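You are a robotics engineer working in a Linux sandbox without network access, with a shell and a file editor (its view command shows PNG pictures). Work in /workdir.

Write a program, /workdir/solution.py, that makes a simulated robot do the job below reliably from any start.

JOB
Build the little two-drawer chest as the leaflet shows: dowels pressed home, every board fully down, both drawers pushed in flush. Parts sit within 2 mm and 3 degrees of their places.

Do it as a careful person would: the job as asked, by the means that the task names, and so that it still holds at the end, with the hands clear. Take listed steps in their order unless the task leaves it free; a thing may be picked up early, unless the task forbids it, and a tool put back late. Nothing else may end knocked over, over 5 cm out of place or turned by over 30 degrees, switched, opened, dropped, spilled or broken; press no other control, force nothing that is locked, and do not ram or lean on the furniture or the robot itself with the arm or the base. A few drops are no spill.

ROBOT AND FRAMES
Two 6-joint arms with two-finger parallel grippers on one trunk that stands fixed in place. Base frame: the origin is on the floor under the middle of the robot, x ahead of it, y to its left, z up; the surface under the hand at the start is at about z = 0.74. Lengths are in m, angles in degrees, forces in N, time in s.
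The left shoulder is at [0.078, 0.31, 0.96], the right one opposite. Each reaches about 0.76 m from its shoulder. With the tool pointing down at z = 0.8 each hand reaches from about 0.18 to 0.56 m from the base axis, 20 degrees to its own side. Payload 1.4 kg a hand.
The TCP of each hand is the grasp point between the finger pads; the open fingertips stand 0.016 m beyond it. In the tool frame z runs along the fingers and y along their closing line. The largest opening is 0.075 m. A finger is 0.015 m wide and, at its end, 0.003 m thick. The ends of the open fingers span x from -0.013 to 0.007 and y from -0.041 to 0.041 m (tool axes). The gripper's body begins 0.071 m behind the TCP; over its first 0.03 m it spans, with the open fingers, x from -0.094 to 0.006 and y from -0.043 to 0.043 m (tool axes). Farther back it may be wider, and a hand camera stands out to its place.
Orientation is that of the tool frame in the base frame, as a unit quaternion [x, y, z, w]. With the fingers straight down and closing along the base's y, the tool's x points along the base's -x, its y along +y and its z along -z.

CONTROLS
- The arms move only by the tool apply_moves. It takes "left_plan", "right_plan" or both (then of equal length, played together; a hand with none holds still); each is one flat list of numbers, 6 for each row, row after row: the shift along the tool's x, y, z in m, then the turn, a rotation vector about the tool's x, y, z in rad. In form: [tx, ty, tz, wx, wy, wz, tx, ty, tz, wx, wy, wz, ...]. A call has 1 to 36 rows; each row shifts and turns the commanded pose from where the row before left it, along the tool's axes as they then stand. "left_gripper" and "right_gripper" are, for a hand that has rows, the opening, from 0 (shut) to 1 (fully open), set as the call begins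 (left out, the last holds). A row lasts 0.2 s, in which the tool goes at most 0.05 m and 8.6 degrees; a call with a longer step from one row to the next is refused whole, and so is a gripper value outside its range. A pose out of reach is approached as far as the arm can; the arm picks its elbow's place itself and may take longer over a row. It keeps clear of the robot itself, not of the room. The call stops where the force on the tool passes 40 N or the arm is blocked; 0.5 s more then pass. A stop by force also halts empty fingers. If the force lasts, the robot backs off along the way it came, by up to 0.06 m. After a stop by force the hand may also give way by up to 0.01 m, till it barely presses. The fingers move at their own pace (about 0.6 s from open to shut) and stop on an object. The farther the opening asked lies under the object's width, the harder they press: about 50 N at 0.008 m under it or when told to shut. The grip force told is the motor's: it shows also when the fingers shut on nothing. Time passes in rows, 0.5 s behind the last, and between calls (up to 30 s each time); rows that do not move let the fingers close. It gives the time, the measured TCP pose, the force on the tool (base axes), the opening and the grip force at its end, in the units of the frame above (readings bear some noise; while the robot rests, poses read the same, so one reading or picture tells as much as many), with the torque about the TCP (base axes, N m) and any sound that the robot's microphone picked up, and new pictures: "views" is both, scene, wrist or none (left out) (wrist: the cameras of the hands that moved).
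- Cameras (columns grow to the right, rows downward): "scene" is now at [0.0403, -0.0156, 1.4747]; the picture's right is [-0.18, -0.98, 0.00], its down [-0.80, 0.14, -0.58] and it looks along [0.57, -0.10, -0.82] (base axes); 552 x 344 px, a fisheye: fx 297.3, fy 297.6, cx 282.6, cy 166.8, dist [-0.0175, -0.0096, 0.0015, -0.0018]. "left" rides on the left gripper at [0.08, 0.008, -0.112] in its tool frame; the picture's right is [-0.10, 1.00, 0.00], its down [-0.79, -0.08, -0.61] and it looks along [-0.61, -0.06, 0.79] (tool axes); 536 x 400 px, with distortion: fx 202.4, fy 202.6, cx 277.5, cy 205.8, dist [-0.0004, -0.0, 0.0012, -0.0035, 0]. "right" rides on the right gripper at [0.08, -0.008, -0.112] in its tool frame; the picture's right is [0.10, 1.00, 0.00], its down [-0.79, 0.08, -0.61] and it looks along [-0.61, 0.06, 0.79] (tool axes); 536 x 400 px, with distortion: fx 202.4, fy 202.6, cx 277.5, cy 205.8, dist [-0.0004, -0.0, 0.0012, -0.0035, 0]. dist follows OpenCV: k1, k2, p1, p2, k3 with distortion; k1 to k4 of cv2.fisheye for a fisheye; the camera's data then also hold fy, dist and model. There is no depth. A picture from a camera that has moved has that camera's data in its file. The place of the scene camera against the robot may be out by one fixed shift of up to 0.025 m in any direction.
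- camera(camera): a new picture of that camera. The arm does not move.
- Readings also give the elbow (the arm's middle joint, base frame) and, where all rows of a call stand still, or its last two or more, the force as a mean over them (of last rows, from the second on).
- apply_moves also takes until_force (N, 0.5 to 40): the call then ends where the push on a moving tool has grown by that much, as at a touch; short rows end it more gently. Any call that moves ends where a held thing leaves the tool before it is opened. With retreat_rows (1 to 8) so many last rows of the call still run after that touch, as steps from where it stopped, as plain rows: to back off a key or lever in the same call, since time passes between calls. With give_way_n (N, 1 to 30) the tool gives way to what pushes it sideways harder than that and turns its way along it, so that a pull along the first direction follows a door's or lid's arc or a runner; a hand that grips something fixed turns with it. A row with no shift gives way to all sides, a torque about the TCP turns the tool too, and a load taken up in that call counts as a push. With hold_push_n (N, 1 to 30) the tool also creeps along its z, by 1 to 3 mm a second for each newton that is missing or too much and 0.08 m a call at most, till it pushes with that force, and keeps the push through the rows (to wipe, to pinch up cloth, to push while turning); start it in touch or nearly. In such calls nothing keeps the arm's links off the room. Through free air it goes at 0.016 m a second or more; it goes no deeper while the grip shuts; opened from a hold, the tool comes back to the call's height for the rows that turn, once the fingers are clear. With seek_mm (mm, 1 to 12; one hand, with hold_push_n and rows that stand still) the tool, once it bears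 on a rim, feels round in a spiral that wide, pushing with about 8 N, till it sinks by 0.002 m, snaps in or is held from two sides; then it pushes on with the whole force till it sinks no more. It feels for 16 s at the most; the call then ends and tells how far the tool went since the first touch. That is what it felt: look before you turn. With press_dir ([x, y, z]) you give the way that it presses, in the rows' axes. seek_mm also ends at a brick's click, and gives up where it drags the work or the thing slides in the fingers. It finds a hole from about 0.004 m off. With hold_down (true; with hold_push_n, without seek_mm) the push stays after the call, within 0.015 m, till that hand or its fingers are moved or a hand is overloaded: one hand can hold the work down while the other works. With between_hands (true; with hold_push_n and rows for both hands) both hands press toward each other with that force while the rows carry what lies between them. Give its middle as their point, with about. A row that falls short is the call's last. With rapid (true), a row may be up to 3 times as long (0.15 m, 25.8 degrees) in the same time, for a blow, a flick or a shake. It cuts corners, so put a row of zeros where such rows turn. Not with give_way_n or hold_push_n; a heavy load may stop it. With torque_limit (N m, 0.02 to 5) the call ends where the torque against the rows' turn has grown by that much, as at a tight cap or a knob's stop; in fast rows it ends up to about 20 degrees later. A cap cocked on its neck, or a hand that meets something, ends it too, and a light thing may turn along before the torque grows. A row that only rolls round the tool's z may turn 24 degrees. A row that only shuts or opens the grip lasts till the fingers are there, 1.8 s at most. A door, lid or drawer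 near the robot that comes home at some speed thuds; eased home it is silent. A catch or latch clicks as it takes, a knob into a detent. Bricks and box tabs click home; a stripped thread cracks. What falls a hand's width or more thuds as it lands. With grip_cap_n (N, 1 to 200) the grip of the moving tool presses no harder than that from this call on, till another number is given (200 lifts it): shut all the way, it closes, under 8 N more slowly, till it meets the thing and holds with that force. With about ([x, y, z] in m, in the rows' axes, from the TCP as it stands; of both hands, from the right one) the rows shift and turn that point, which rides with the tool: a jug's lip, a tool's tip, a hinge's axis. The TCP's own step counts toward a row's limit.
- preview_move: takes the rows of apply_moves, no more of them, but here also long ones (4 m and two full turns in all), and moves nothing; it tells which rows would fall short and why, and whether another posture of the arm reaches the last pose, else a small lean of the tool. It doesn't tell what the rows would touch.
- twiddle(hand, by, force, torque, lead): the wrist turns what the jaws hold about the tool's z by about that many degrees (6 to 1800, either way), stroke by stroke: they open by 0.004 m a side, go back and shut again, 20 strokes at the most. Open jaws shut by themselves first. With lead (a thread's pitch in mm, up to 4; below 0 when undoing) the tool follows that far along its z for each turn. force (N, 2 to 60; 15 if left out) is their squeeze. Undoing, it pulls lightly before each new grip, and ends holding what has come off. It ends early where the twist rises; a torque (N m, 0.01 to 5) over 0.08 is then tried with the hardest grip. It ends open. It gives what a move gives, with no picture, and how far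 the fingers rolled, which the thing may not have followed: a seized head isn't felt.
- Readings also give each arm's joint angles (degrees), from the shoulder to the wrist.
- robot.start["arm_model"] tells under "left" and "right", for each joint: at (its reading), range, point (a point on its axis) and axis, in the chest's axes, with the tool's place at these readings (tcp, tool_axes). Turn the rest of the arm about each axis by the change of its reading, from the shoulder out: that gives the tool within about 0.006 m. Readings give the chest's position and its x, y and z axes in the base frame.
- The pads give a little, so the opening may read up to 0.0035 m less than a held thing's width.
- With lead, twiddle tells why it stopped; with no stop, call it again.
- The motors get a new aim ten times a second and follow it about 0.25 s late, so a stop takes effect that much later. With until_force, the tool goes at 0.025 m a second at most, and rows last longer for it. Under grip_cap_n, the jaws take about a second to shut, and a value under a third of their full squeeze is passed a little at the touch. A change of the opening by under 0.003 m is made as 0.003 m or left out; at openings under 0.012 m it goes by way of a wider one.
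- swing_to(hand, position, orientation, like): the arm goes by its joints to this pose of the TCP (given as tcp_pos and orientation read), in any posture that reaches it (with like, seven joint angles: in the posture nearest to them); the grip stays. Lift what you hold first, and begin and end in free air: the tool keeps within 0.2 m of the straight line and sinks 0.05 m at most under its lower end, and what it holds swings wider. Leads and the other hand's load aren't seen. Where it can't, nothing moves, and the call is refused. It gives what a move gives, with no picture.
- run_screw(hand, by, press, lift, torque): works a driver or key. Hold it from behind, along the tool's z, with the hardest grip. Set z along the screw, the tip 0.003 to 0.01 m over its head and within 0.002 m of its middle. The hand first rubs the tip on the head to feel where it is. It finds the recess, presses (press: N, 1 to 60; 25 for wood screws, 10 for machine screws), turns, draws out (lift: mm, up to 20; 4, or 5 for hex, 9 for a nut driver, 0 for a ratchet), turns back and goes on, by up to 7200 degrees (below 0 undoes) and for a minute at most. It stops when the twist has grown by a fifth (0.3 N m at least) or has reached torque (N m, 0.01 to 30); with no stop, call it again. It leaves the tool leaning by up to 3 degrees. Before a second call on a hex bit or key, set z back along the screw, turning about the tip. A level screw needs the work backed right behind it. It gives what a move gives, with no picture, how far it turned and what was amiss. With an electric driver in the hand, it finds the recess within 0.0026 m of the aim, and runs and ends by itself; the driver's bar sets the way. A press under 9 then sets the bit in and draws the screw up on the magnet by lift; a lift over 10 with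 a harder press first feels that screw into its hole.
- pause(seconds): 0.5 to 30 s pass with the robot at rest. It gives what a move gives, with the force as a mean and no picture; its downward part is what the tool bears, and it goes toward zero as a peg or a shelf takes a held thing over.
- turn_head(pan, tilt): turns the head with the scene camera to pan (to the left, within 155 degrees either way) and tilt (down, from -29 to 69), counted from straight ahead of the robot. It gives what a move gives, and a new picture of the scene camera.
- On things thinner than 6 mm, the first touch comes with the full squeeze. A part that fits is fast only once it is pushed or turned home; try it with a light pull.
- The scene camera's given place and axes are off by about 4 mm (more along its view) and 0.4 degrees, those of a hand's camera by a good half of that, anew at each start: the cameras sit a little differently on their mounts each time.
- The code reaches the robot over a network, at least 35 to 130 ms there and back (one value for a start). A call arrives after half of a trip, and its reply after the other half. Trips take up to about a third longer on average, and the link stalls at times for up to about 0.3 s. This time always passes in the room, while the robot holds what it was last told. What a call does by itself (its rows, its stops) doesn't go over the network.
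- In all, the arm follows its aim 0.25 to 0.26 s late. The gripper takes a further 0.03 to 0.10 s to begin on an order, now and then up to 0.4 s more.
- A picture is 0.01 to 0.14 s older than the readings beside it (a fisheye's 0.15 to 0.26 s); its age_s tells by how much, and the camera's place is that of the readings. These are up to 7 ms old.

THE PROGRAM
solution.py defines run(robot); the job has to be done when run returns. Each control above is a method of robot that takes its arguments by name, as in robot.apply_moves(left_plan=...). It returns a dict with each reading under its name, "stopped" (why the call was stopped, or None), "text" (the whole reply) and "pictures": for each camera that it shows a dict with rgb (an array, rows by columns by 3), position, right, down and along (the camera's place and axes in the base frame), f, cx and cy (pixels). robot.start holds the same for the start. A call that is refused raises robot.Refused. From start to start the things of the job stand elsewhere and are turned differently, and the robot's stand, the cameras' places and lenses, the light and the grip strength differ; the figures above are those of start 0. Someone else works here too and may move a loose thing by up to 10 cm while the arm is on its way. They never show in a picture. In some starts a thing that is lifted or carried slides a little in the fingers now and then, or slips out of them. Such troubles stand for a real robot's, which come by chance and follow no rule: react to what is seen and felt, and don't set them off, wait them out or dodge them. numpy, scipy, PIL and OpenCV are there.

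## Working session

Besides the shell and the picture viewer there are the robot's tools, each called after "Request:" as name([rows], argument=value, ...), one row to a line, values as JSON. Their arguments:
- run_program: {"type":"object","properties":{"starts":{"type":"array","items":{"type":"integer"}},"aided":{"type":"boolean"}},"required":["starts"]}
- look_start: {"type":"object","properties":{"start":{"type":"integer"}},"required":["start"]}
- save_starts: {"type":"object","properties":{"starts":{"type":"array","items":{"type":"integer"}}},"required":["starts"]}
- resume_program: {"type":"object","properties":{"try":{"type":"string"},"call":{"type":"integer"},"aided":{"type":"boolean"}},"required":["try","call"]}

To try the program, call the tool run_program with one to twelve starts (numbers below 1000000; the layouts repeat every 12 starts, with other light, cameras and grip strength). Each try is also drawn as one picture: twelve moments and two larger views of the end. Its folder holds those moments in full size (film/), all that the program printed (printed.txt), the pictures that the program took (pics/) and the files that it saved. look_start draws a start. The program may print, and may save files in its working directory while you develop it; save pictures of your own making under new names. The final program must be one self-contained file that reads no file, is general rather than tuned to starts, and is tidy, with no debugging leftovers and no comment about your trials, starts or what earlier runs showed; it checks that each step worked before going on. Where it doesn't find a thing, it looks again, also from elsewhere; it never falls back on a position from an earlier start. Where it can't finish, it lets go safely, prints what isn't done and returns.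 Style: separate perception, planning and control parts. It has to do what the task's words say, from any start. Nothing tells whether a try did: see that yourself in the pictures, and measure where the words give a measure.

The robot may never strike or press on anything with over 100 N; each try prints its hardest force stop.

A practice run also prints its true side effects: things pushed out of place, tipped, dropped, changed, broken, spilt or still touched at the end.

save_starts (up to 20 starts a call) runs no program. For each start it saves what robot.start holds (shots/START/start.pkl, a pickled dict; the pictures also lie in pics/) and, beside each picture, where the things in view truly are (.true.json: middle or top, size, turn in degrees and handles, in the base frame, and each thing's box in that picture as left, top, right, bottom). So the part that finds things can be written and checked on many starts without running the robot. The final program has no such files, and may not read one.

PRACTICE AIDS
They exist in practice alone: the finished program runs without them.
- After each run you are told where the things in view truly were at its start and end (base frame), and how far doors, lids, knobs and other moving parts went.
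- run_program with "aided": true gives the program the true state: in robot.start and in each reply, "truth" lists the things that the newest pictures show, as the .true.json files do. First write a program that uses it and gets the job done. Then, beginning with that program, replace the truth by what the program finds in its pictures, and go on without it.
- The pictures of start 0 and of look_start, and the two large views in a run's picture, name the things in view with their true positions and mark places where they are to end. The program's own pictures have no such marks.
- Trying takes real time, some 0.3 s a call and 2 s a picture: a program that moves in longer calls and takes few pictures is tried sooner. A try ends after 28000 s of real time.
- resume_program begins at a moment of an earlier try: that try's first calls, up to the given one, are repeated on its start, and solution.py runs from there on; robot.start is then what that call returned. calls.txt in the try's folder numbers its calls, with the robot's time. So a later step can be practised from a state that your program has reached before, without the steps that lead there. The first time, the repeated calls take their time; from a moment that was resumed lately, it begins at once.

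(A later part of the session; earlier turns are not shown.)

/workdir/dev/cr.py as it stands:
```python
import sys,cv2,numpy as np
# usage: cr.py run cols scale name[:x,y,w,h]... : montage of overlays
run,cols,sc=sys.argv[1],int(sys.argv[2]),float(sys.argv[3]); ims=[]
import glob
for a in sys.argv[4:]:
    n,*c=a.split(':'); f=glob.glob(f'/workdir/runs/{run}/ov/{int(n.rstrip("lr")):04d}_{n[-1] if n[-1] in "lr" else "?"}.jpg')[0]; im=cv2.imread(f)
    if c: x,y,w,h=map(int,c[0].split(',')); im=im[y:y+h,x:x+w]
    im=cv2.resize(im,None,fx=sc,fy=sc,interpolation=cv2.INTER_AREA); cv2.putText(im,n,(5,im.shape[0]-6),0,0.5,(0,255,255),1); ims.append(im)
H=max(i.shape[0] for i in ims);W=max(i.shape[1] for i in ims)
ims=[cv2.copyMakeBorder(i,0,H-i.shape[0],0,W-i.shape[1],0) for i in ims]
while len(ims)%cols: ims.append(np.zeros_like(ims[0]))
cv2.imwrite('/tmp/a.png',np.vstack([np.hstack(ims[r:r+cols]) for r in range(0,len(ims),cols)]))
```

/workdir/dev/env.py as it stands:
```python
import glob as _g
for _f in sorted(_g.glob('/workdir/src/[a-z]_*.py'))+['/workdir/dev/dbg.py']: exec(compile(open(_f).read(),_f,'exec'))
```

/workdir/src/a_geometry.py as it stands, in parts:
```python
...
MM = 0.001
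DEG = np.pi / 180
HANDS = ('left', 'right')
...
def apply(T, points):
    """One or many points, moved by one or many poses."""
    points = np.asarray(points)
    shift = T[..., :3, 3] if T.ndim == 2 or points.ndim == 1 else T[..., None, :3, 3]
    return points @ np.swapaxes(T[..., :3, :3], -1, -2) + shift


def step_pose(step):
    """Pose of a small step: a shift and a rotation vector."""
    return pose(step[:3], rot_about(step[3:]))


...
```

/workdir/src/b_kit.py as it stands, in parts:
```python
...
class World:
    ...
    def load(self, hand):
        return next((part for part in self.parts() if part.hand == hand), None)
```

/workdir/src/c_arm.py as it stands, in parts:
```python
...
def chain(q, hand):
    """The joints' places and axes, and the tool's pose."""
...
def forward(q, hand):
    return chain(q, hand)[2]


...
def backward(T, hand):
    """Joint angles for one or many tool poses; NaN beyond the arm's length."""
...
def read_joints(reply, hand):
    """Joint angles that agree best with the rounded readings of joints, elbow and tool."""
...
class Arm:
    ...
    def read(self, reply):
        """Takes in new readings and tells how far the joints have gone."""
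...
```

```bash
cd /workdir; cat dev/dbg.py dev/probe.py dev/mock.py; cat dev/lg.sh dev/ed.py
```

```text
import pickle,sys,os,glob,time
np.set_printoptions(precision=4, suppress=True, linewidth=200)
def overlay(pic,sc=2,crop=None,txt=''):
    im=cv2.resize(np.clip(pic.rgb,0,255).astype(np.uint8)[...,::-1],None,fx=sc,fy=sc,interpolation=cv2.INTER_CUBIC)
    o=getattr(pic,'outline',None)
    if o is not None:
        for px,t in zip(o.pixels,o.trust):
            a,b=((px+0.5)*sc-0.5)*16; cv2.line(im,tuple(a.astype(int)),tuple(b.astype(int)),(0,255,0) if t>0.4 else (0,0,255),1,cv2.LINE_AA,4)
    if pic.hand: im=im[::-1,::-1].copy()
    if crop: x,y,w,h=[int(c*sc) for c in crop]; im=im[y:y+h,x:x+w].copy()
    cv2.putText(im,txt,(5,15),0,0.5,(0,255,255),1)
    return im
def montage(ims,cols,out='/tmp/a.png'):
    H=max(i.shape[0] for i in ims);W=max(i.shape[1] for i in ims)
    ims=[cv2.copyMakeBorder(i,0,H-i.shape[0],0,W-i.shape[1],0) for i in ims]
    while len(ims)%cols: ims.append(np.zeros_like(ims[0]))
    cv2.imwrite(out,np.vstack([np.hstack(ims[r:r+cols]) for r in range(0,len(ims),cols)]))
def truth_board(L):
    tb=[t for e in L for t in e[2].get('truth',[]) if 'plinth' in t['name']][0]
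    return pose([tb['centre'][0],tb['centre'][1],0.749],rot_z((tb['yaw']+90)*DEG))@pose([-0.085,0,0])
def load_log(run):
    L=pickle.load(open(f'runs/{run}/log.pkl','rb'))
    for c in ('left','right','scene'):
        files=sorted(glob.glob(f'runs/{run}/pics/*_{c}.png'),key=lambda f:int(os.path.basename(f).split('_')[0])); ps=[e[2]['pictures'][c] for e in L if c in e[2].get('pictures',{})]
        for p,f in zip(ps,files if len(files)==len(ps) else files[len(files)-len(ps):]): p['file']=f
    return L
def with_rgb(run,i,r):
    r=dict(r); r['pictures']={c:dict(p,rgb=cv2.imread(p['file'])[...,::-1]) for c,p in r.get('pictures',{}).items()}; return r
class Replay:
    def __init__(s,run): s.run=run; s.L=load_log(run); s.i=0; s.start=with_rgb(run,0,s.L[0][2])
    def __getattr__(s,name):
        def f(**k):
            s.i+=1; assert s.L[s.i][0]==name,(s.i,name,s.L[s.i][0]); return with_rgb(s.run,s.i,s.L[s.i][2])
        return f
def scatter(x,y,c,xl,yl,title,n=300):
    im=np.full((n,n,3),255,np.uint8); f=lambda v,l:((np.asarray(v)-l[0])/(l[1]-l[0])*n).astype(int)
    cv2.line(im,(int(f(0,xl)),0),(int(f(0,xl)),n),(200,200,200)); cv2.line(im,(0,n-int(f(0,yl))),(n,n-int(f(0,yl))),(200,200,200))
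    col=cv2.applyColorMap(np.clip((c-c.min())/(np.ptp(c)+1e-9)*255,0,255).astype(np.uint8)[:,None],cv2.COLORMAP_JET)[:,0]
    for a,b,k in zip(f(x,xl),f(y,yl),col): cv2.circle(im,(int(a),n-int(b)),1,k.tolist(),-1)
    cv2.putText(im,f'{title} {xl}{yl}',(3,12),0,0.36,(0,0,0),1); cv2.rectangle(im,(0,0),(n-1,n-1),(0,0,0)); return im
import types,traceback
def register():
    m=types.ModuleType(Part.__module__); m.__dict__.update(globals()); sys.modules[Part.__module__]=m
def strip(r):
    o=dict(r); o.pop('text',None)
    if 'pictures' in o: o['pictures']={c:{k:v for k,v in p.items() if k!='rgb'} for c,p in o['pictures'].items()}
    return o
LOGF=None
def say(*a):
    global LOGF
    LOGF=LOGF or open('log.txt','a'); print(f'[{P.n} {P.t:.0f}s]',*a,file=LOGF,flush=True)
class Probe:
    def __init__(s,robot): s.robot=robot; s.start=robot.start; s.Refused=robot.Refused; s.n=0; s.t=0; s.log=[('start',{},strip(s.start))]; s.truth={}; s.note(s.start); s.looks=0
    def note(s,r):
        s.t=r.get('t',s.t)
        if 'truth' in r: s.truth=r['truth']
    def __getattr__(s,name):
        if name.startswith('__'): raise AttributeError(name)
        def f(**k):
            s.n+=1; r=getattr(s.robot,name)(**k); s.log.append((name,k,strip(r))); s.note(r)
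            odd={a:b for a,b in r.items() if a=='heard' or ' hand' in a or 'went since' in a or (a=='stopped' and b)}
            if odd: say('  !',odd)
            return r
        return f
class Pk(pickle.Pickler):
    def persistent_id(s,o): return 'robot' if isinstance(o,Probe) else None
class Un(pickle.Unpickler):
    def persistent_id(s,o): return None
    def persistent_load(s,i): return P
def keep(job,name):
    register(); f=open(name+'.ck','wb'); Pk(f).dump((job,P.n)); f.close(); say('checkpoint',name)
def load(name):
    register(); job,P.n=Un(open('/workdir/runs/'+name+'.ck','rb')).load(); return job
def mm(v): return (np.asarray(v)*1e3).round(1).tolist()
def true_board():
    tb=[t for t in P.truth if 'plinth' in t['name']]
    if tb: P.B=pose([tb[0]['centre'][0],tb[0]['centre'][1],0.749],rot_z((tb[0]['yaw']+90)*DEG))@pose([-0.085,0,0])
    return P.__dict__.get('B')
def true_of(part):
    B=true_board(); key=part.name.split()[-1]; ts=[t for t in P.truth if key in t['name']]
    if B is None or not ts: return None,
    cs=[apply(inverse(B),t['centre']) for t in ts]; i=int(np.argmin([np.linalg.norm(c-part.pose[:3,3]) for c in cs]))
    return mm(cs[i]),round(ts[i]['yaw']-heading(B)/DEG+90,1),ts[i]['tilt']
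def wrap(cls,name,after=None,before=None):
    f=getattr(cls,name)
    def g(self,*a,**k):
        if before: before(self,*a,**k)
        r=f(self,*a,**k)
        if after: after(self,r,*a,**k)
        return r
    setattr(cls,name,g)
def after_look(rig,r,*hands):
    os.makedirs('ov',exist_ok=True)
    for p in r[0]:
        cv2.imwrite(f'ov/{P.n:04d}_{p.hand[0]}.jpg',overlay(p,2,txt=f'{P.n} {p.hand}'),[1,88])
    c=r[0][0].counts; tr=[(int((p.outline.trust>0.4).sum()),len(p.outline.trust)) for p in r[0]]
    say('look',''.join(h[0] for h in hands),tr,'unseen',[(p.name,c[p]) for p in c if c[p][0]>=10 and p not in r[1]],*[('held',c[p],mm(p.grip[:3,3]),p.grip[:3,2].round(2).tolist()) for p in c if p.hand])
def after_settle(rig,r,hand,goal,point=TIP_MIDDLE,*a,**k): say('settle',hand[0],mm(apply(rig.tool(hand),point)-apply(goal,point)))
def trouble_init(self,*a): Exception.__init__(self,*a); say('TROUBLE',*a)
def instrument(robot):
    global P
    P=Probe(robot); wrap(Rig,'look',after_look); wrap(Rig,'settle',after_settle); Trouble.__init__=trouble_init
    return P
def finish():
    pickle.dump(P.log,open('log.pkl','wb')); print('calls',P.n,'t',P.t,'cpu',round(time.process_time()))
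# usage: python3 dev/mock.py layouts... : runs solution.py (dev build) against a kinematic stand-in
import sys,os,pickle
exec(compile(open('/workdir/solution.py').read(),'/workdir/solution.py','exec'))
LAY=pickle.load(open('/tmp/lay.pkl','rb'))
class Mock:
    class Refused(Exception): pass
    def __init__(s,st):
        s.B,s.T,A,s.seats=LAY[st]; s.q={h:A[h]['q'] for h in HANDS}; s.w={h:0.075 for h in HANDS}; s.t=0; s.shut=0.006; s.sink=0.012
        s.start=s.reply(); s.start['pictures']={h:s.pic(h) for h in HANDS}
    def pic(s,h):
        T=forward(s.q[h],h)@s.seats[h]
        return dict(rgb=np.zeros((400,536,3),np.uint8),f=202,cx=277,cy=205,position=T[:3,3],right=T[:3,0],down=T[:3,1],along=T[:3,2])
    def reply(s):
        r={'t':s.t,'stopped':None,'truth':[]}
        for h in HANDS:
            pl,_,T=chain(s.q[h],h); q=s.q[h]/DEG; sd=-1 if h=='left' else 1
            r.update({h+'_tcp_pos':T[:3,3],h+'_orientation':Rotation.from_matrix(T[:3,:3]).as_quat(),h+'_elbow':pl[2],h+'_width':s.w[h],h+'_wrist_force':[0,0,0],
              h+'_joint angles':[sd*q[0],q[1],0,q[2],q[3],sd*q[4]+90,sd*q[5]]})
        return r
    def apply_moves(s,**k):
        out={}
        for h in HANDS:
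            if h+'_plan' in k:
                rows=np.reshape(k[h+'_plan'],(-1,6)); T=forward(s.q[h],h)
                assert 1<=len(rows)<=36 and np.all(np.isfinite(rows)),rows
                if np.linalg.norm(rows[:,:3],axis=1).max()>0.05 or np.linalg.norm(rows[:,3:],axis=1).max()>8.6*DEG: raise s.Refused('long row')
                if 'hold_push_n' in k: rows=np.vstack([rows,np.r_[np.array(k['press_dir'])*s.sink,0,0,0]]); out['heard']='snap'
                for row in rows:
                    T=T@step_pose(row); q=backward(T,h)
                    if joint_room(q)<-4.5*DEG or apply(T,np.array([[.1,y,-.138] for y in (-.022,.022)]))[:,0].min()<0.155 and 0.1<abs(T[1,3])<0.45: out[h+' hand out of reach']=str(q/DEG); break
                    s.q[h]=q
                if h+'_gripper' in k: s.w[h]=k[h+'_gripper']*0.075 or s.shut
        s.t+=0.2*len(rows)+0.6; return {**s.reply(),**out}
    def swing_to(s,**k): s.t+=0.8; return s.reply()
    def pause(s,seconds): s.t+=seconds; return s.reply()
def m_begin(sv):
    r=P.robot; w=sv.world; sv.cal.set_board(r.B,0,0); w.room=make_room(r.B[0,3])
    sv.rig.follow({h:np.linspace(sv.rig.arms[h].q,parked(h),8)[1:] for h in HANDS},0.04)
    for t in r.T:
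        if 'drawer' in t['name']: w.drawers.append(make_drawer(inverse(r.B)@pose([*t['centre'][:2],0.749],rot_z((t['yaw']+90)*DEG))@pose([-0.0495,0,0])))
def m_find(sv,*a,**k):
    r=P.robot
    for t in r.T:
        if 'dowel' in t['name'] and not t.get('given'):
            t['given']=1; T=pose(t['centre'],rot_z((t['yaw']+90)*DEG)@rot_y(np.pi/2*(t['tilt']>45))); table=t['foot_top_z'][0]<0.747
            T[2,3]=0.744 if table else 0.753 if t['tilt']>45 else T[2,3]
            sv.world.dowels.append(make_dowel(inverse(sv.cal.board() if table else r.B)@T))
def m_look(rig,*hands):
    rig.hold_still(*hands); return [None],rig.world.parts()
def m_grip(b,hand,*widths): 
    P.robot.shut=widths[0]-0.001
    if len(widths)==2 and abs(P.robot.dowel.pose[:3,2]@b.rig.tool(hand)[:3,1])>0.9: P.robot.shut=0.028
wrap(Dowelling,'clamp',before=lambda s,h,d:setattr(P.robot,'dowel',d))
def m_nudged(dw,r,d,push):
    d.pose=shifted(d.pose,NUDGE*unit(push.tool[:3,0]*[1,1,0]))
    if d not in dw.world.dowels: dw.world.dowels.append(d)
wrap(Dowelling,'nudge',m_nudged); wrap(Carcass,'mount',before=lambda s,p,g,pegs:setattr(P.robot,'sink',pegs+0.003))
wrap(Carcass,'thread',before=lambda s,*a:setattr(P.robot,'sink',0.008))
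wrap(Carcass,'seat',before=lambda s,p,g,*a:setattr(p,'pose',g))
after_look=lambda *a:None
_course=Rig.course; Rig.course=lambda s,h,g,force=0,**k:_course(s,h,g,**k)
Survey.begin=m_begin; Survey.find_dowels=m_find; Survey.update_dowels=lambda *a:None; Rig.look=m_look; wrap(Bench,'grip',before=m_grip)
if os.path.exists('/workdir/dev/mock2.py'): exec(open('/workdir/dev/mock2.py').read())
keep=lambda *a:None; true_board=lambda:P.robot.B
for st in map(int,sys.argv[1:]):
    sys.stdout.flush()
    if os.fork()==0:
        os.makedirs(f'/tmp/mock{st}',exist_ok=True); os.chdir(f'/tmp/mock{st}'); os.system('rm -f log.txt'); print('layout',st,end=': ')
        run(Mock(st)); sys.stdout.flush(); os._exit(0)
    os.wait()
#!/bin/bash
# usage: lg.sh RUN from to [regex] [width]
awk -v a=$2 -v b=$3 '{n=substr($1,2)+0} /^\[/ && n>=a && n<=b' /workdir/runs/$1/log.txt | grep -E "${4:-.}" | sed -E "s/np.float64//g;s/ unseen \[\]//;s/, /,/g;s/\.0([],])/\1/g;s/; the commanded pose is now the measured one//g;s/the (left|right) tool went since the first touch/went/;s/,'stopped in row [0-9]+ \((left|right) hand\)': '[^']*'//;s/it sank and bears again,or is held from two sides/SANK/;s/stopped in row/row/;s/^\[([0-9]+) [0-9]+s\]/\1/" | cut -c1-${5:-190}
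def sub(f,a,b):
    f='/workdir/'+f; s=open(f).read(); assert a in s,(f,a); open(f,'w').write(s.replace(a,b,1))
def cut(f,a,b,new):
    f='/workdir/'+f; s=open(f).read(); i=s.index(a); j=s.index(b,i) if b else len(s); open(f,'w').write(s[:i]+new+s[j:])
import glob as _g
for _f in _g.glob('/workdir/src/[a-z]_*.py'): globals()[_f.split('/')[-1][0].upper()]='src/'+_f.split('/')[-1]
```

```bash
cd /workdir; cat > dev/t43.py <<'E'
import pickle,numpy as np
exec(open('src/a_geometry.py').read()); exec(open('src/b_kit.py').read()); exec(open('src/c_arm.py').read())
o=pickle.load(open('runs/026_start0/out.pkl','rb'))
np.set_printoptions(linewidth=200,precision=2,suppress=True)
for k in range(5):
    s=o[24*k:24*k+24]
    lead=np.array([(c-q)/DEG for m,c,q,t in s]); 
    print(s[0][0],'dt',np.diff([x[3] for x in s]).mean().round(2))
    for j in (0,2): print('  j',j,lead[:,j])
    e=np.array([(forward(q,'right')-forward(c,'right'))[:3,3]/MM for m,c,q,t in s]); print('  err sd',e.std(0),'mean',e.mean(0))
E
python3 dev/t43.py
```

```text
swing dt 0.77
  j 0 [ 0.13  0.08  0.03  0.07  0.03  0.08  0.06  0.12 -0.08  0.08 -0.01  0.08 -0.03 -0.03  0.01  0.09  0.08  0.05 -0.05 -0.04  0.    0.03  0.08  0.12]
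  j 2 [ 0.34  0.64  0.24  0.36  0.84  0.12  0.74  0.09  0.52  0.13  0.23  0.04  0.59  0.32  0.26  0.3   0.24  0.45  0.2   0.85  0.43  0.5   0.22 -0.09]
  err sd [1.2  0.37 1.47] mean [-0.99  0.31 -0.53]
one dt 0.96
  j 0 [ 0.11 -0.    0.04 -0.06  0.08  0.09 -0.01  0.13  0.02  0.02  0.05  0.03  0.11  0.06  0.09  0.03 -0.06  0.18  0.06 -0.04  0.09 -0.03 -0.03  0.02]
  j 2 [ 0.49  0.16  0.08  0.48  0.16  0.57  0.44  0.58  0.32  0.5   0.62  0.62  0.29  0.72  0.24  0.12  0.37  0.19  0.18 -0.02  0.27  0.6   0.32  0.07]
  err sd [1.32 0.46 1.38] mean [-0.16  0.24 -0.16]
tiny dt 3.56
  j 0 [-0.09 -0.06 -0.04  0.01 -0.04 -0.02 -0.13  0.01 -0.28 -0.19 -0.18 -0.16 -0.08 -0.16 -0.19 -0.14 -0.08  0.15 -0.03  0.    0.06  0.01  0.06  0.05]
  j 2 [ 0.21  0.45  0.21  0.14  0.03 -0.29  0.19 -0.46  0.24  0.35  0.83  0.4   0.39 -0.26  0.26 -0.07 -0.38 -0.08 -0.55 -0.41 -0.45 -0.94 -0.38 -0.49]
  err sd [1.45 0.86 1.66] mean [-1.42  0.94  0.59]
swing dt 0.77
  j 0 [ 0.06  0.03  0.11  0.    0.08  0.05  0.12  0.    0.1   0.13 -0.   -0.01 -0.03 -0.06  0.06 -0.1   0.    0.12  0.03  0.02  0.04  0.07  0.    0.03]
  j 2 [0.43 0.43 0.52 0.27 0.65 0.48 0.35 0.26 0.41 0.68 0.38 0.06 0.18 0.6  0.34 0.33 0.33 0.64 0.57 0.07 0.42 0.46 0.76 0.03]
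  err sd [1.16 0.45 1.6 ] mean [-0.28  0.08 -0.12]
two dt 1.16
  j 0 [-0.01  0.04  0.1   0.1   0.    0.06 -0.04 -0.04  0.02  0.    0.1   0.02  0.01  0.07  0.07  0.    0.13  0.03  0.    0.06  0.05  0.06  0.01  0.07]
  j 2 [0.67 0.37 0.55 0.35 0.75 0.72 0.29 0.19 0.65 0.36 0.71 0.17 0.25 0.52 0.23 0.51 0.4  0.42 0.83 0.35 0.58 0.7  0.19 0.64]
  err sd [1.26 0.35 1.64] mean [-0.46 -0.01 -0.57]
```

```bash
cd /workdir; dev/lg.sh 025_start61 195 230 '==|TROUBLE|unseen|dowels' 260; echo; dev/lg.sh 025_start71 1 420 '== (pick|take|move|slid|nudge)|TROUBLE|unseen.*drawer|dowels' 200 | head -50
```

```text
198 look lr [(81,89),(168,185)] ('held',(16,13),[11.1,0.1,10],[0.99,-0,-0.15])
202 look lr [(123,127),(170,180)] ('held',(14,14),[-1.1,-0.3,16.3],[0.18,-0.01,0.98])
204 look r [(172,182)] ('held',(6,6),[-1.1,-0.5,15.9],[0.22,-0.02,0.98])
204 == insert ('right',[-1.1,-0.5,15.9],[0.22,-0.02,0.98],15.0) (43,-127.5)
206 look r [(287,322)] ('held',(6,5),[-1.1,-0.5,15.9],[0.22,-0.02,0.98])
209 look r [(264,308)] ('held',(6,5),[-1.1,-0.5,15.9],[0.22,-0.02,0.98])
210 == drive ('right',[-1.1,-0.5,15.9],[0.22,-0.02,0.98],15.0) (43,-127.5)
215 look r [(273,312)]
217 look r [(202,237)]
217 dowels [([273.9,-82.3,-4.4],[275,-80,-5]),([-122.5,-149.3,3.4],[-121,-152,4]),([-55.8,-207.2,3.8],[-53,-209,4]),([-121.5,-211.3,2.6],[-112,-213,4])]
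217 == move_aside drawer ([-134.8,-281.2,-1.2],[0.4,0.4,0.1])
217 == take drawer ([-134.8,-281.2,-1.2],[0.4,0.4,0.1]) ([-82,-282,36],(1.0),0) right -0.2 [4,-3.3,70.7] [ 0.    0.21 -0.98]
219 look r [(194,265)] unseen [('drawer',(101,48))]
219 TROUBLE the drawer is not where it was
219 == recover
224 == pick [-55.8,-207.2,3.8] [-121,-152,4] right -2.5 True known 4 empty 4
226 look r [(214,259)]

33 look r [(192,227)] unseen [('drawer',(17,7))]
49 == slid [416.5,-46.8] [422.9,-45.9] ([429,-50,749],[0,0,0])
55 dowels [([1.8,-83.5,3.7],[0,-83,4]),([-104,-246.4,3.9],[-101,-151,4]),([314.9,-75.9,-4.5],[314,-77,-5]),([-65.1,-286.7,5.2],[2,-204,4]),([155.7,-182.1,4.1],[154,-183,4]),([2.6,-204.1,3.6],[2,-204,4
55 == pick [155.7,-182.1,4.1] [154,-183,4] right -0.6 False known 8 empty 6
105 == pick [2,-83.8,3.8] [1.5,-84.5,4] right -0.9 True known 7 empty 5
172 == pick [-65.2,-288.7,4.6] [5.6,-205.4,4] right -0.7 True known 5 empty 4
177 look r [(101,178)] unseen [('drawer',(109,50))]
185 look r [(69,174)] unseen [('drawer',(84,3))] ('held',(2,0),[7.1,0,12],[0.84,0,-0.55])
193 TROUBLE row 7 (right hand): the force on the tool passed its limit at 42 N (the readings are from after the stop)
208 == pick [-125.3,-89.9,43.2] [8.6,-151.4,4] left -0.2 False known 5 empty 4
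211 look l [(106,252)] unseen [('top',(52,5)),('drawer',(16,2)),('dowel',(22,5)),('dowel',(20,4))]
216 look l [(72,231)] unseen [('top',(53,5)),('drawer',(17,2)),('dowel',(23,4)),('dowel',(22,4))]
220 look l [(74,218)] unseen [('top',(56,7)),('drawer',(19,6)),('dowel',(22,4)),('dowel',(20,8))]
222 TROUBLE the left fingers have missed their hold
228 == pick [3.4,-204.4,3.3] [5.6,-204.4,4] right -2.6 True known 4 empty 4
231 look r [(119,281)] unseen [('top',(13,4)),('drawer',(50,7)),('dowel',(11,0)),('dowel',(19,0))]
235 TROUBLE row 4 (right hand): the force on the tool passed its limit at 41 N (the readings are from after the stop)
242 == pick [6.8,-150.6,3.7] [8.6,-151.4,4] right -2.0 True known 4 empty 4
244 look r [(51,283)] unseen [('work board',(134,22)),('left side',(11,0)),('top',(26,6)),('drawer',(21,3)),('dowel',(11,0)),('dowel',(30,0)),('dowel',(10,0))]
261 TROUBLE the right fingers have missed their hold
271 look r [(38,161)] unseen [('work board',(78,16)),('drawer',(44,11)),('dowel',(22,0))]
273 look r [(68,223)] unseen [('work board',(65,32)),('top',(22,7)),('drawer',(17,1)),('drawer',(77,8)),('dowel',(17,5))]
275 look r [(102,303)] unseen [('top',(42,6)),('drawer',(92,10))]
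277 dowels [([-104.1,-246.4,3.9],[-99.2,-160.2,4]),([315.6,-75.9,-5.7],[313.4,-79,-5]),([3.4,-204.4,3.3],[44.2,-126.7,21])]
277 == move_aside drawer ([-158.1,-268,-2.9],[0.5,-0.6,-46.6])
277 == take drawer ([-158.1,-268,-2.9],[0.5,-0.6,-46.6]) ([21.7,-213.1,47],(81.0),7) right -0.4 [60,-52.6,61] [ 0.  0. -1.]
279 look r [(50,198)] unseen [('drawer',(78,6)),('drawer',(46,16)),('dowel',(16,0))]
279 TROUBLE the drawer is not where it was
286 look r [(58,222)] unseen [('work board',(48,20)),('top',(11,5)),('drawer',(28,3)),('drawer',(101,17)),('dowel',(13,0))]
290 look r [(68,240)] unseen [('top',(12,2)),('drawer',(72,11)),('drawer',(75,5))]
292 look l [(144,228)] unseen [('partition',(13,3)),('top',(19,2)),('drawer',(28,4))]
295 look r [(35,95)] unseen [('drawer',(66,7))]
295 dowels [([-104.1,-246.4,3.9],[-0.3,-214.5,4]),([314.9,-75.8,-5.7],[313.4,-80,-5]),([0.3,-204.3,1.8],[-0.3,-214.5,4])]
295 == move_aside drawer ([-158.1,-268,-2.9],[0.5,-0.6,-46.6])
295 == take drawer ([-158.1,-268,-2.9],[0.5,-0.6,-46.6]) ([-121.5,-258.6,42],(91.0),7) right -0.4 [60,-52.6,61] [ 0.  0. -1.]
297 look r [(57,199)] unseen [('drawer',(77,11)),('drawer',(46,6)),('dowel',(16,6))]
297 TROUBLE the drawer is not where it was
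303 == pick [-104.1,-246.4,3.9] [-0.3,-214.5,4] right -1.9 True known 3 empty 4
305 look r [(66,232)] unseen [('top',(32,8)),('drawer',(86,11)),('dowel',(15,5)),('dowel',(13,0))]
307 TROUBLE row 4 (right hand): the force on the tool passed its limit at 44 N (the readings are from after the stop)
316 look r [(117,294)] unseen [('top',(81,14)),('drawer',(44,4)),('dowel',(15,7)),('dowel',(11,1))]
319 TROUBLE left hand out of reach,approached as far as the arm can
320 TROUBLE swing_to was refused: it found no way there; nothing moved
```

```bash
cd /workdir; python3 dev/cr.py 025_start61 2 0.6 219r 217r; cp /tmp/a.png /tmp/b.png; python3 dev/cr.py 025_start71 2 0.6 33r 53 55 177r; ls runs/025_start71/ov | head -30 | tr '\n' ' '
```

```text
0004_l.jpg 0006_l.jpg 0008_l.jpg 0010_l.jpg 0012_l.jpg 0015_r.jpg 0017_r.jpg 0019_r.jpg 0021_r.jpg 0023_r.jpg 0026_l.jpg 0029_l.jpg 0033_r.jpg 0035_r.jpg 0037_r.jpg 0048_l.jpg 0049_r.jpg 0051_r.jpg 0053_r.jpg 0055_r.jpg 0057_r.jpg 0060_r.jpg 0064_r.jpg 0066_r.jpg 0068_l.jpg 0068_r.jpg 0073_l.jpg 0073_r.jpg 0078_l.jpg 0078_r.jpg 
```

View /tmp/b.png

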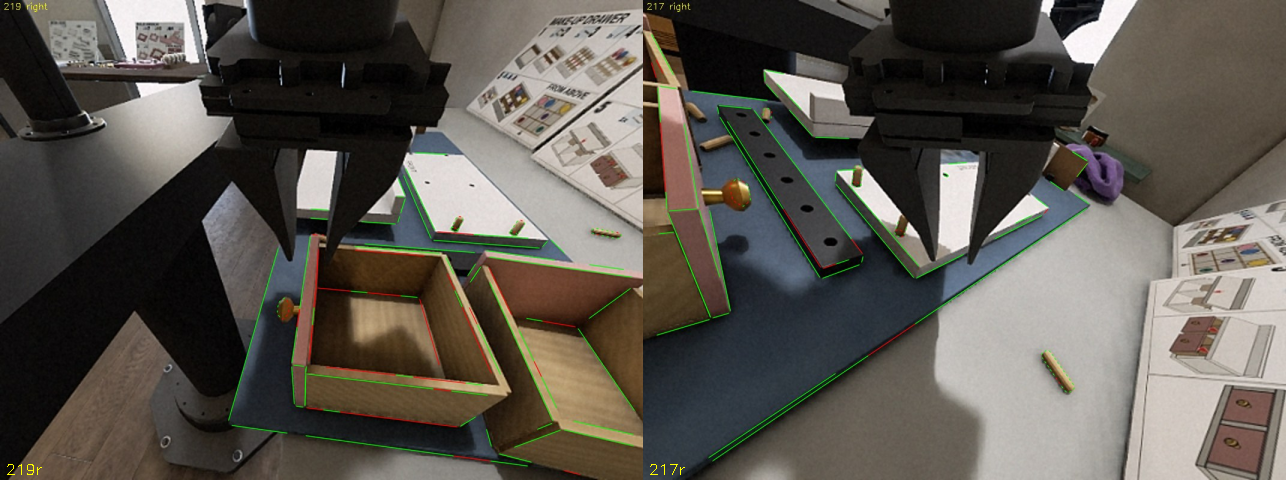

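View /tmp/a.png

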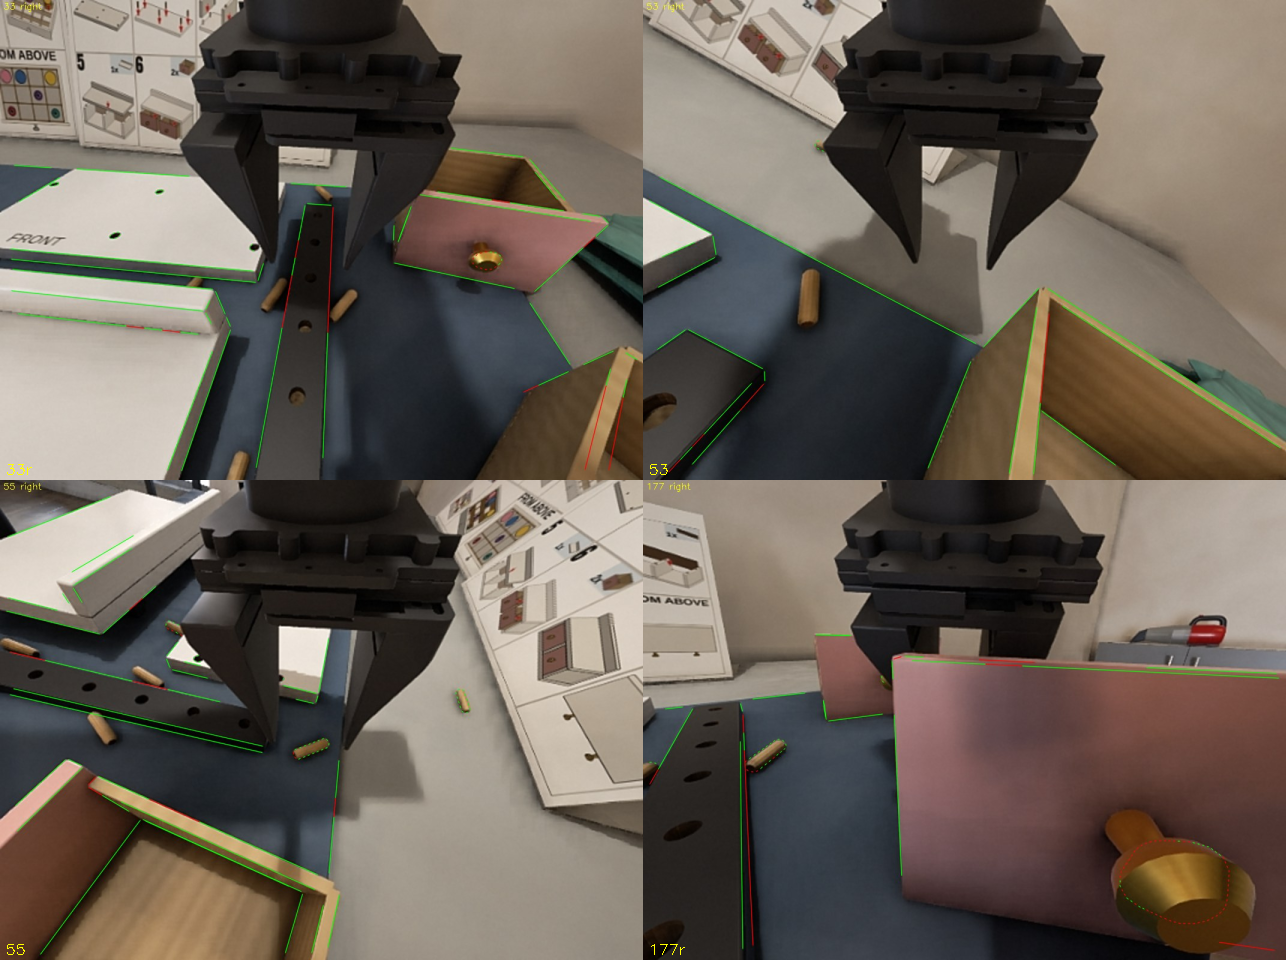

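```bash
cd /workdir; dev/lg.sh 025_start61 262 282 . 250; grep -h "would meet" runs/02*/log.txt | cut -c1-260 | head; cat > dev/t44.py <<'E'
exec(open('dev/env.py').read()) if 0 else None
import pickle,sys
for f in ('a_geometry','b_kit','c_arm'): exec(open(f'src/{f}.py').read())
np.set_printoptions(linewidth=200,precision=0,suppress=True)
def pts(q,h):
    pl,ax,T=chain(q,h); seg=lambda a,b:np.linspace(a,b,12)
    return {'upper':seg(pl[1],pl[2]),'fore':seg(pl[2],pl[3]),'wrist':seg(pl[3],pl[4]),'body':seg(pl[4],apply(T,[-.044,0,-.08])),'cam':seg(apply(T,[0,0,-.125]),apply(T,[.09,0,-.125])),'fing':seg(apply(T,[-.044,0,-.08]),T[:3,3])}
import glob
for run in sorted(glob.glob('runs/025_*')):
    L=pickle.load(open(run+'/log.pkl','rb')); best={}
    for i,(n,k,r) in enumerate(L):
        if 'left_tcp_pos' not in r: continue
        a,b=pts(read_joints(r,'left'),'left'),pts(read_joints(r,'right'),'right')
        d={(x,y):np.linalg.norm(a[x][:,None]-b[y],axis=2).min()/MM for x in a for y in b}
        bad=[v for kk,v in r.items() if 'meet' in str(kk)+str(v)]
        if bad: print(run,i,str(bad)[:150],[(kk,round(v)) for kk,v in sorted(d.items(),key=lambda e:e[1])[:6]])
        else:
            for kk,v in d.items():
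                kk=tuple(sorted(kk)); best[kk]=min(best.get(kk,999),round(v))
    print(run,{'-'.join(k):v for k,v in best.items() if v<140})
E
python3 dev/t44.py
```

```text
262 settle l [-0,0.1,-0.5]
263 look lr [(201,246),(145,164)] ('held',(13,11),[7,1.5,9.2],[0.93,0.05,-0.37])
267 settle l [-0.4,0.1,-0.4]
270 settle l [-0.9,0.3,2.8]
271 look lr [(180,244),(106,115)] ('held',(12,9),[7.1,1.6,9.4],[0.93,0.06,-0.36])
272 fingers l 0.0 6.9 tip [-18.8,-234.8,132.5]
273 fingers r 20.0 20.4 tip [-11.9,-247,124.1]
274   ! {'right hand out of reach,approached as far as the arm can': 'row 1 (row 1: the arm would meet the other arm; short by 0.004 m and 0.0 degrees)'}
274 TROUBLE right hand out of reach,approached as far as the arm can
274 == recover
277 TROUBLE swing_to was refused: it found no way there; nothing moved
277 Traceback (most recent call last):
[41 102s]   ! {'left hand out of reach, approached as far as the arm can': "row 2 (row 2: the arm would meet the robot's body; short by 0.004 m and 0.0 degrees)"}
[47 111s]   ! {'left hand out of reach, approached as far as the arm can': "row 3 (row 3: the arm would meet the robot's body; short by 0.006 m and 0.0 degrees)"}
[43 107s]   ! {'left hand out of reach, approached as far as the arm can': "row 2 (row 2: the arm would meet the robot's body; short by 0.005 m and 0.0 degrees)"}
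[41 98s]   ! {'left hand out of reach, approached as far as the arm can': "row 5 (row 5: the arm would meet the robot's body; short by 0.006 m and 0.0 degrees)"}
[45 104s]   ! {'left hand out of reach, approached as far as the arm can': "row 6 (row 6: the arm would meet the robot's body; short by 0.005 m and 0.0 degrees)"}
[274 528s]   ! {'right hand out of reach, approached as far as the arm can': 'row 1 (row 1: the arm would meet the other arm; short by 0.004 m and 0.0 degrees)'}
[403 811s]   ! {'left hand out of reach, approached as far as the arm can': 'row 22 (row 22: the arm would meet the other arm; short by 0.019 m and 2.0 degrees)'}
[319 655s]   ! {'left hand out of reach, approached as far as the arm can': 'row 34 (row 34: the arm would meet the other arm; short by 0.01 m and 1.0 degrees)'}
runs/025_start61 274 ['row 1 (row 1: the arm would meet the other arm; short by 0.004 m and 0.0 degrees)'] [(('fing', 'fing'), 28), (('body', 'cam'), 97), (('body', 'fing'), 100), (('cam', 'cam'), 102), (('wrist', 'cam'), 106), (('fing', 'cam'), 106)]
runs/025_start61 {'cam-wrist': 88, 'body-cam': 60, 'body-fing': 85, 'cam-cam': 81, 'cam-fing': 64, 'fing-fing': 27}
runs/025_start63 {'cam-wrist': 136, 'body-cam': 89, 'body-fing': 100, 'cam-cam': 111, 'cam-fing': 87, 'fing-fing': 22}
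runs/025_start65 403 ['row 22 (row 22: the arm would meet the other arm; short by 0.019 m and 2.0 degrees)'] [(('body', 'fore'), 110), (('fing', 'fore'), 110), (('body', 'wrist'), 113), (('fing', 'wrist'), 113), (('fing', 'body'), 145), (('fing', 'cam'), 147)]
runs/025_start65 {'body-fore': 109, 'fing-fore': 109, 'body-wrist': 112, 'cam-wrist': 135, 'fing-wrist': 112, 'body-cam': 101, 'body-fing': 101, 'cam-cam': 83, 'cam-fing': 101, 'fing-fing': 26}
runs/025_start66 {'cam-wrist': 120, 'body-cam': 94, 'body-fing': 96, 'cam-cam': 75, 'cam-fing': 81, 'fing-fing': 21}
runs/025_start68 {'cam-wrist': 137, 'body-cam': 121, 'body-fing': 107, 'cam-cam': 112, 'cam-fing': 112, 'fing-fing': 23}
runs/025_start71 319 ['row 34 (row 34: the arm would meet the other arm; short by 0.01 m and 1.0 degrees)'] [(('fing', 'fore'), 94), (('body', 'fore'), 96), (('fing', 'wrist'), 131), (('body', 'upper'), 135), (('fing', 'upper'), 135), (('fing', 'cam'), 145)]
runs/025_start71 {'cam-wrist': 132, 'body-body': 119, 'body-cam': 106, 'body-fing': 94, 'cam-cam': 97, 'cam-fing': 99, 'fing-fing': 14}
```

```bash
cd /workdir; cat >> dev/t43.py <<'E'
print()
for k in (0,3,1):
    s=o[24*k:24*k+24]; c=np.array([x[1] for x in s])/DEG; q=np.array([x[2] for x in s])/DEG; c0=c.mean(0)
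    for j in (1,2,3): print(s[0][0],j,'cmd',c[:,j]-c0[j]); print(s[0][0],j,'mea',q[:,j]-c0[j])
E
python3 dev/t43.py | tail -18 | sed 's/  */ /g'
```

```text
swing 1 cmd [ 0.2 -0.5 -0.18 0.17 -0.3 0.28 -0.31 -0.04 -1.17 -0.14 0.92 0.95 -0.22 0.04 -0.02 0.06 0.31 -0.32 0.41 -0.01 0.04 -0.45 0.12 0.16]
swing 1 mea [ 0.2 0.13 0.15 0.21 0.19 0.22 0.18 0.18 -0.51 -0.27 0.93 0.95 0.37 0.38 0.38 0.38 0.39 0.26 0.38 0.35 0.35 0.09 0.13 0.12]
swing 2 cmd [-0.47 0.61 0.13 -0.49 0.62 -0.37 0.47 -0.33 1.88 0.12 -1.36 -1.78 0.26 0.16 0.04 0.06 -0.64 0.66 -1.01 0.1 0.27 0.86 0.39 -0.17]
swing 2 mea [-0.81 -0.03 -0.11 -0.86 -0.22 -0.49 -0.27 -0.42 1.35 -0. -1.59 -1.83 -0.33 -0.16 -0.22 -0.24 -0.88 0.21 -1.21 -0.75 -0.16 0.36 0.17 -0.08]
swing 3 cmd [ 0.27 -0.1 0.05 0.32 -0.32 0.09 -0.15 0.37 -0.71 0.02 0.43 0.83 -0.05 -0.2 -0.03 -0.12 0.33 -0.34 0.6 -0.1 -0.31 -0.4 -0.5 0.02]
swing 3 mea [0.72 0.8 0.76 0.69 0.68 0.56 0.63 0.61 0.24 0.02 0.3 0.67 0.82 0.66 0.68 0.67 0.62 0.55 0.48 0.6 0.58 0.47 0.31 0.36]
swing 1 cmd [-0.21 0.02 -0.17 -0.25 -0.51 0.12 0.15 0.28 0.03 -0.67 -0.67 0.12 0.09 -0.23 0.16 0.2 -0.02 -0.04 -0.32 1.31 0.32 0.27 -0.14 0.17]
swing 1 mea [-0.08 0.08 0.06 0.05 -0.04 0.08 0.19 0.33 0.32 -0.09 -0.16 0.03 0.04 -0.01 0.12 0.25 0.23 0.21 0.17 1.24 0.89 0.9 0.61 0.41]
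swing 2 cmd [ 0.25 -0.51 0.3 0.01 0.47 0.34 0.07 -0.25 -0.33 1.08 0.98 -0.37 -0.6 0.13 -0.14 -0.15 -0.18 0.18 1.18 -2.04 -0.08 -0.47 0.35 -0.23]
swing 2 mea [-0.18 -0.95 -0.21 -0.26 -0.17 -0.14 -0.28 -0.51 -0.73 0.4 0.6 -0.44 -0.78 -0.46 -0.48 -0.48 -0.52 -0.45 0.61 -2.1 -0.5 -0.93 -0.41 -0.25]
swing 3 cmd [-0.04 0.49 -0.13 0.24 0.04 -0.46 -0.22 -0.04 0.3 -0.4 -0.31 0.25 0.51 0.1 -0.01 -0.05 0.2 -0.14 -0.87 0.72 -0.25 0.2 -0.2 0.06]
swing 3 mea [0.15 0.45 0.55 0.63 0.58 0.43 0.32 0.34 0.43 0.44 0.47 0.35 0.41 0.47 0.4 0.39 0.39 0.38 0.08 0.32 0.68 0.63 0.66 0.54]
one 1 cmd [-0.41 0.27 -0.12 -0.06 0.3 -0.07 0.3 -0.21 -0.17 0.07 -0.1 0.03 0.66 -0.01 -0.08 0.11 0.5 0.22 -0.62 -0.3 -0.26 -0.47 -0.12 0.55]
one 1 mea [-0.03 0.23 0.13 0.13 0.26 0.27 0.35 0.3 0.3 0.31 0.27 0.32 0.63 0.58 0.39 0.42 0.55 0.43 -0.23 -0.19 -0.19 -0.19 -0.13 0.37]
one 2 cmd [ 0.4 -0.05 -0.25 0.36 -0.41 -0.23 -0.61 0.99 0.62 -0.58 -0.45 0.33 -0.97 -0.46 0.23 -0.59 -0.06 -0.15 1.13 0.12 0.31 0.93 0.43 -1.02]
one 2 mea [-0.09 -0.21 -0.33 -0.12 -0.57 -0.8 -1.04 0.41 0.3 -1.08 -1.07 -0.29 -1.26 -1.18 -0.02 -0.71 -0.44 -0.34 0.94 0.13 0.04 0.33 0.11 -1.08]
one 3 cmd [ 0.02 -0.22 0.37 -0.31 0.11 0.3 0.31 -0.77 -0.45 0.51 0.55 -0.37 0.31 0.47 -0.14 0.47 -0.44 -0.06 -0.5 0.18 -0.05 -0.46 -0.31 0.47]
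one 3 mea [0.49 0.38 0.39 0.33 0.35 0.44 0.42 0.13 0.02 0.53 0.63 0.63 0.55 0.62 0.54 0.51 0.39 0.33 0.18 0.12 0.09 0.13 0.07 0.26]
```

```bash
cd /workdir; cat dev/jt.py | head -20; cat > dev/t45.py <<'E'
import pickle,sys,glob
for f in ('a_geometry','b_kit','c_arm'): exec(open(f'src/{f}.py').read())
np.set_printoptions(linewidth=200,precision=2,suppress=True)
for run in sorted(glob.glob('runs/025_*')):
  L=pickle.load(open(run+'/log.pkl','rb'))
  for h in HANDS:
    prev=None; q=read_joints(L[0][2],h); rev=[[] for _ in range(6)]; same=[[] for _ in range(6)]
    for n,k,r in L[1:]:
        if h+'_tcp_pos' not in r: continue
        q1=read_joints(r,h)
        if h+'_plan' in k and 'hold_push_n' not in k and not r['stopped']:
            rows=np.reshape(k[h+'_plan'],(-1,6)); T=forward(q,h)
            if np.abs(rows).max()>0:
                for row in rows: T=T@step_pose(row)
                dc=(backward(T,h)-q)/DEG; dm=(q1-q)/DEG
                small=np.abs(dc).max()<4
                if small and prev is not None:
                    for j in range(6):
                        if abs(dm[j])>0.12 and abs(prev[j])>0.12: (same if dm[j]*prev[j]>0 else rev)[j].append((dc[j]-dm[j])*np.sign(dm[j])/2)
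                prev=np.where(np.abs(dm)>0.12,dm,prev if prev is not None else 0) if small else None
        elif np.abs(q1-q).max()>0.1*DEG: prev=None
        q=q1
    if len(rev[2])>8: print(run[-2:],h[0],'rev',np.array([np.median(x) if x else np.nan for x in rev]),'same',np.array([np.median(x) if x else np.nan for x in same]),[len(x) for x in rev])
E
python3 dev/t45.py
```

```text
# usage: jt.py RUN hand from to : commanded and measured joint steps
exec(open('dev/env.py').read())
run,h,a,b=sys.argv[1],sys.argv[2],int(sys.argv[3]),int(sys.argv[4])
L=pickle.load(open(f'runs/{run}/log.pkl','rb')); C=None; last=None
for i,(name,k,r) in enumerate(L[:b+1]):
    if h+'_tcp_pos' not in r: continue
    q=read_joints(r,h)
    if C is None: C=forward(q,h)
    c0=backward(C,h)
    if name=='swing_to' and k['hand']==h: C=pose(k['position'],Rotation.from_quat(k['orientation']).as_matrix())
    for row in np.reshape(k.get(h+'_plan',[]),(-1,6)): C=C@step_pose(row)
    c=backward(C,h)
    if i>=a and last is not None and (h+'_plan' in k or name=='swing_to'):
        f=lambda v:' '.join(f'{x:5.2f}' for x in v/DEG)
        print(i,len(k.get(h+'_plan',[]))//6,'dc',f(c-c0),'| dq',f(q-last),'| lead',f(c-q),'F',np.round(r[h+'_wrist_force']).astype(int), (q/DEG).round() if i==a else '')
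    last=q
61 l rev [0.01 0.23 0.03 0.21 0.31 0.49] same [-0.06 -0.03 -0.05  0.2  -0.06 -0.07] [3, 9, 10, 8, 3, 2]
61 r rev [-0.02  0.28 -0.1   0.2   0.31  0.4 ] same [-0.05 -0.05 -0.12 -0.07 -0.05 -0.01] [8, 8, 12, 9, 6, 3]
63 l rev [ 0.    0.14 -0.05  0.09  0.38  0.36] same [-0.03 -0.08 -0.08 -0.1  -0.04 -0.07] [9, 37, 42, 33, 16, 10]
63 r rev [-0.03  0.22 -0.13  0.29  0.39  0.3 ] same [-0.04 -0.06 -0.12 -0.15 -0.06  0.04] [7, 22, 25, 22, 14, 1]
65 l rev [-0.03  0.2  -0.11  0.3   0.33  0.35] same [-0.03 -0.06 -0.1  -0.08 -0.06 -0.1 ] [13, 38, 55, 37, 22, 4]
65 r rev [-0.03  0.1  -0.02  0.28  0.38  0.4 ] same [-0.03 -0.04 -0.14 -0.08 -0.04 -0.06] [7, 21, 26, 18, 10, 6]
66 l rev [-0.01  0.19 -0.05  0.28  0.39  0.43] same [-0.05 -0.04 -0.2  -0.19 -0.07 -0.09] [19, 39, 56, 38, 25, 11]
66 r rev [-0.03  0.23  0.02  0.31  0.32  0.09] same [-0.01 -0.06 -0.14 -0.08 -0.12 -0.08] [12, 23, 27, 20, 19, 2]
68 l rev [-0.02  0.24 -0.03  0.28  0.34  0.3 ] same [ 0.01 -0.02 -0.02 -0.04 -0.06 -0.09] [8, 12, 17, 15, 7, 2]
68 r rev [-0.02  0.19 -0.1   0.26  0.41  0.27] same [-0.05 -0.06 -0.18 -0.16 -0.05 -0.1 ] [18, 32, 43, 40, 19, 6]
71 l rev [-0.04  0.17 -0.12  0.12  0.27  0.34] same [-0.02 -0.04 -0.06 -0.06 -0.05 -0.03] [4, 10, 13, 8, 5, 4]
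71 r rev [ 0.04  0.18 -0.05 -0.01  0.08  0.25] same [-0.03 -0.03 -0.03  0.02 -0.06 -0.05] [8, 18, 17, 16, 8, 6]
```

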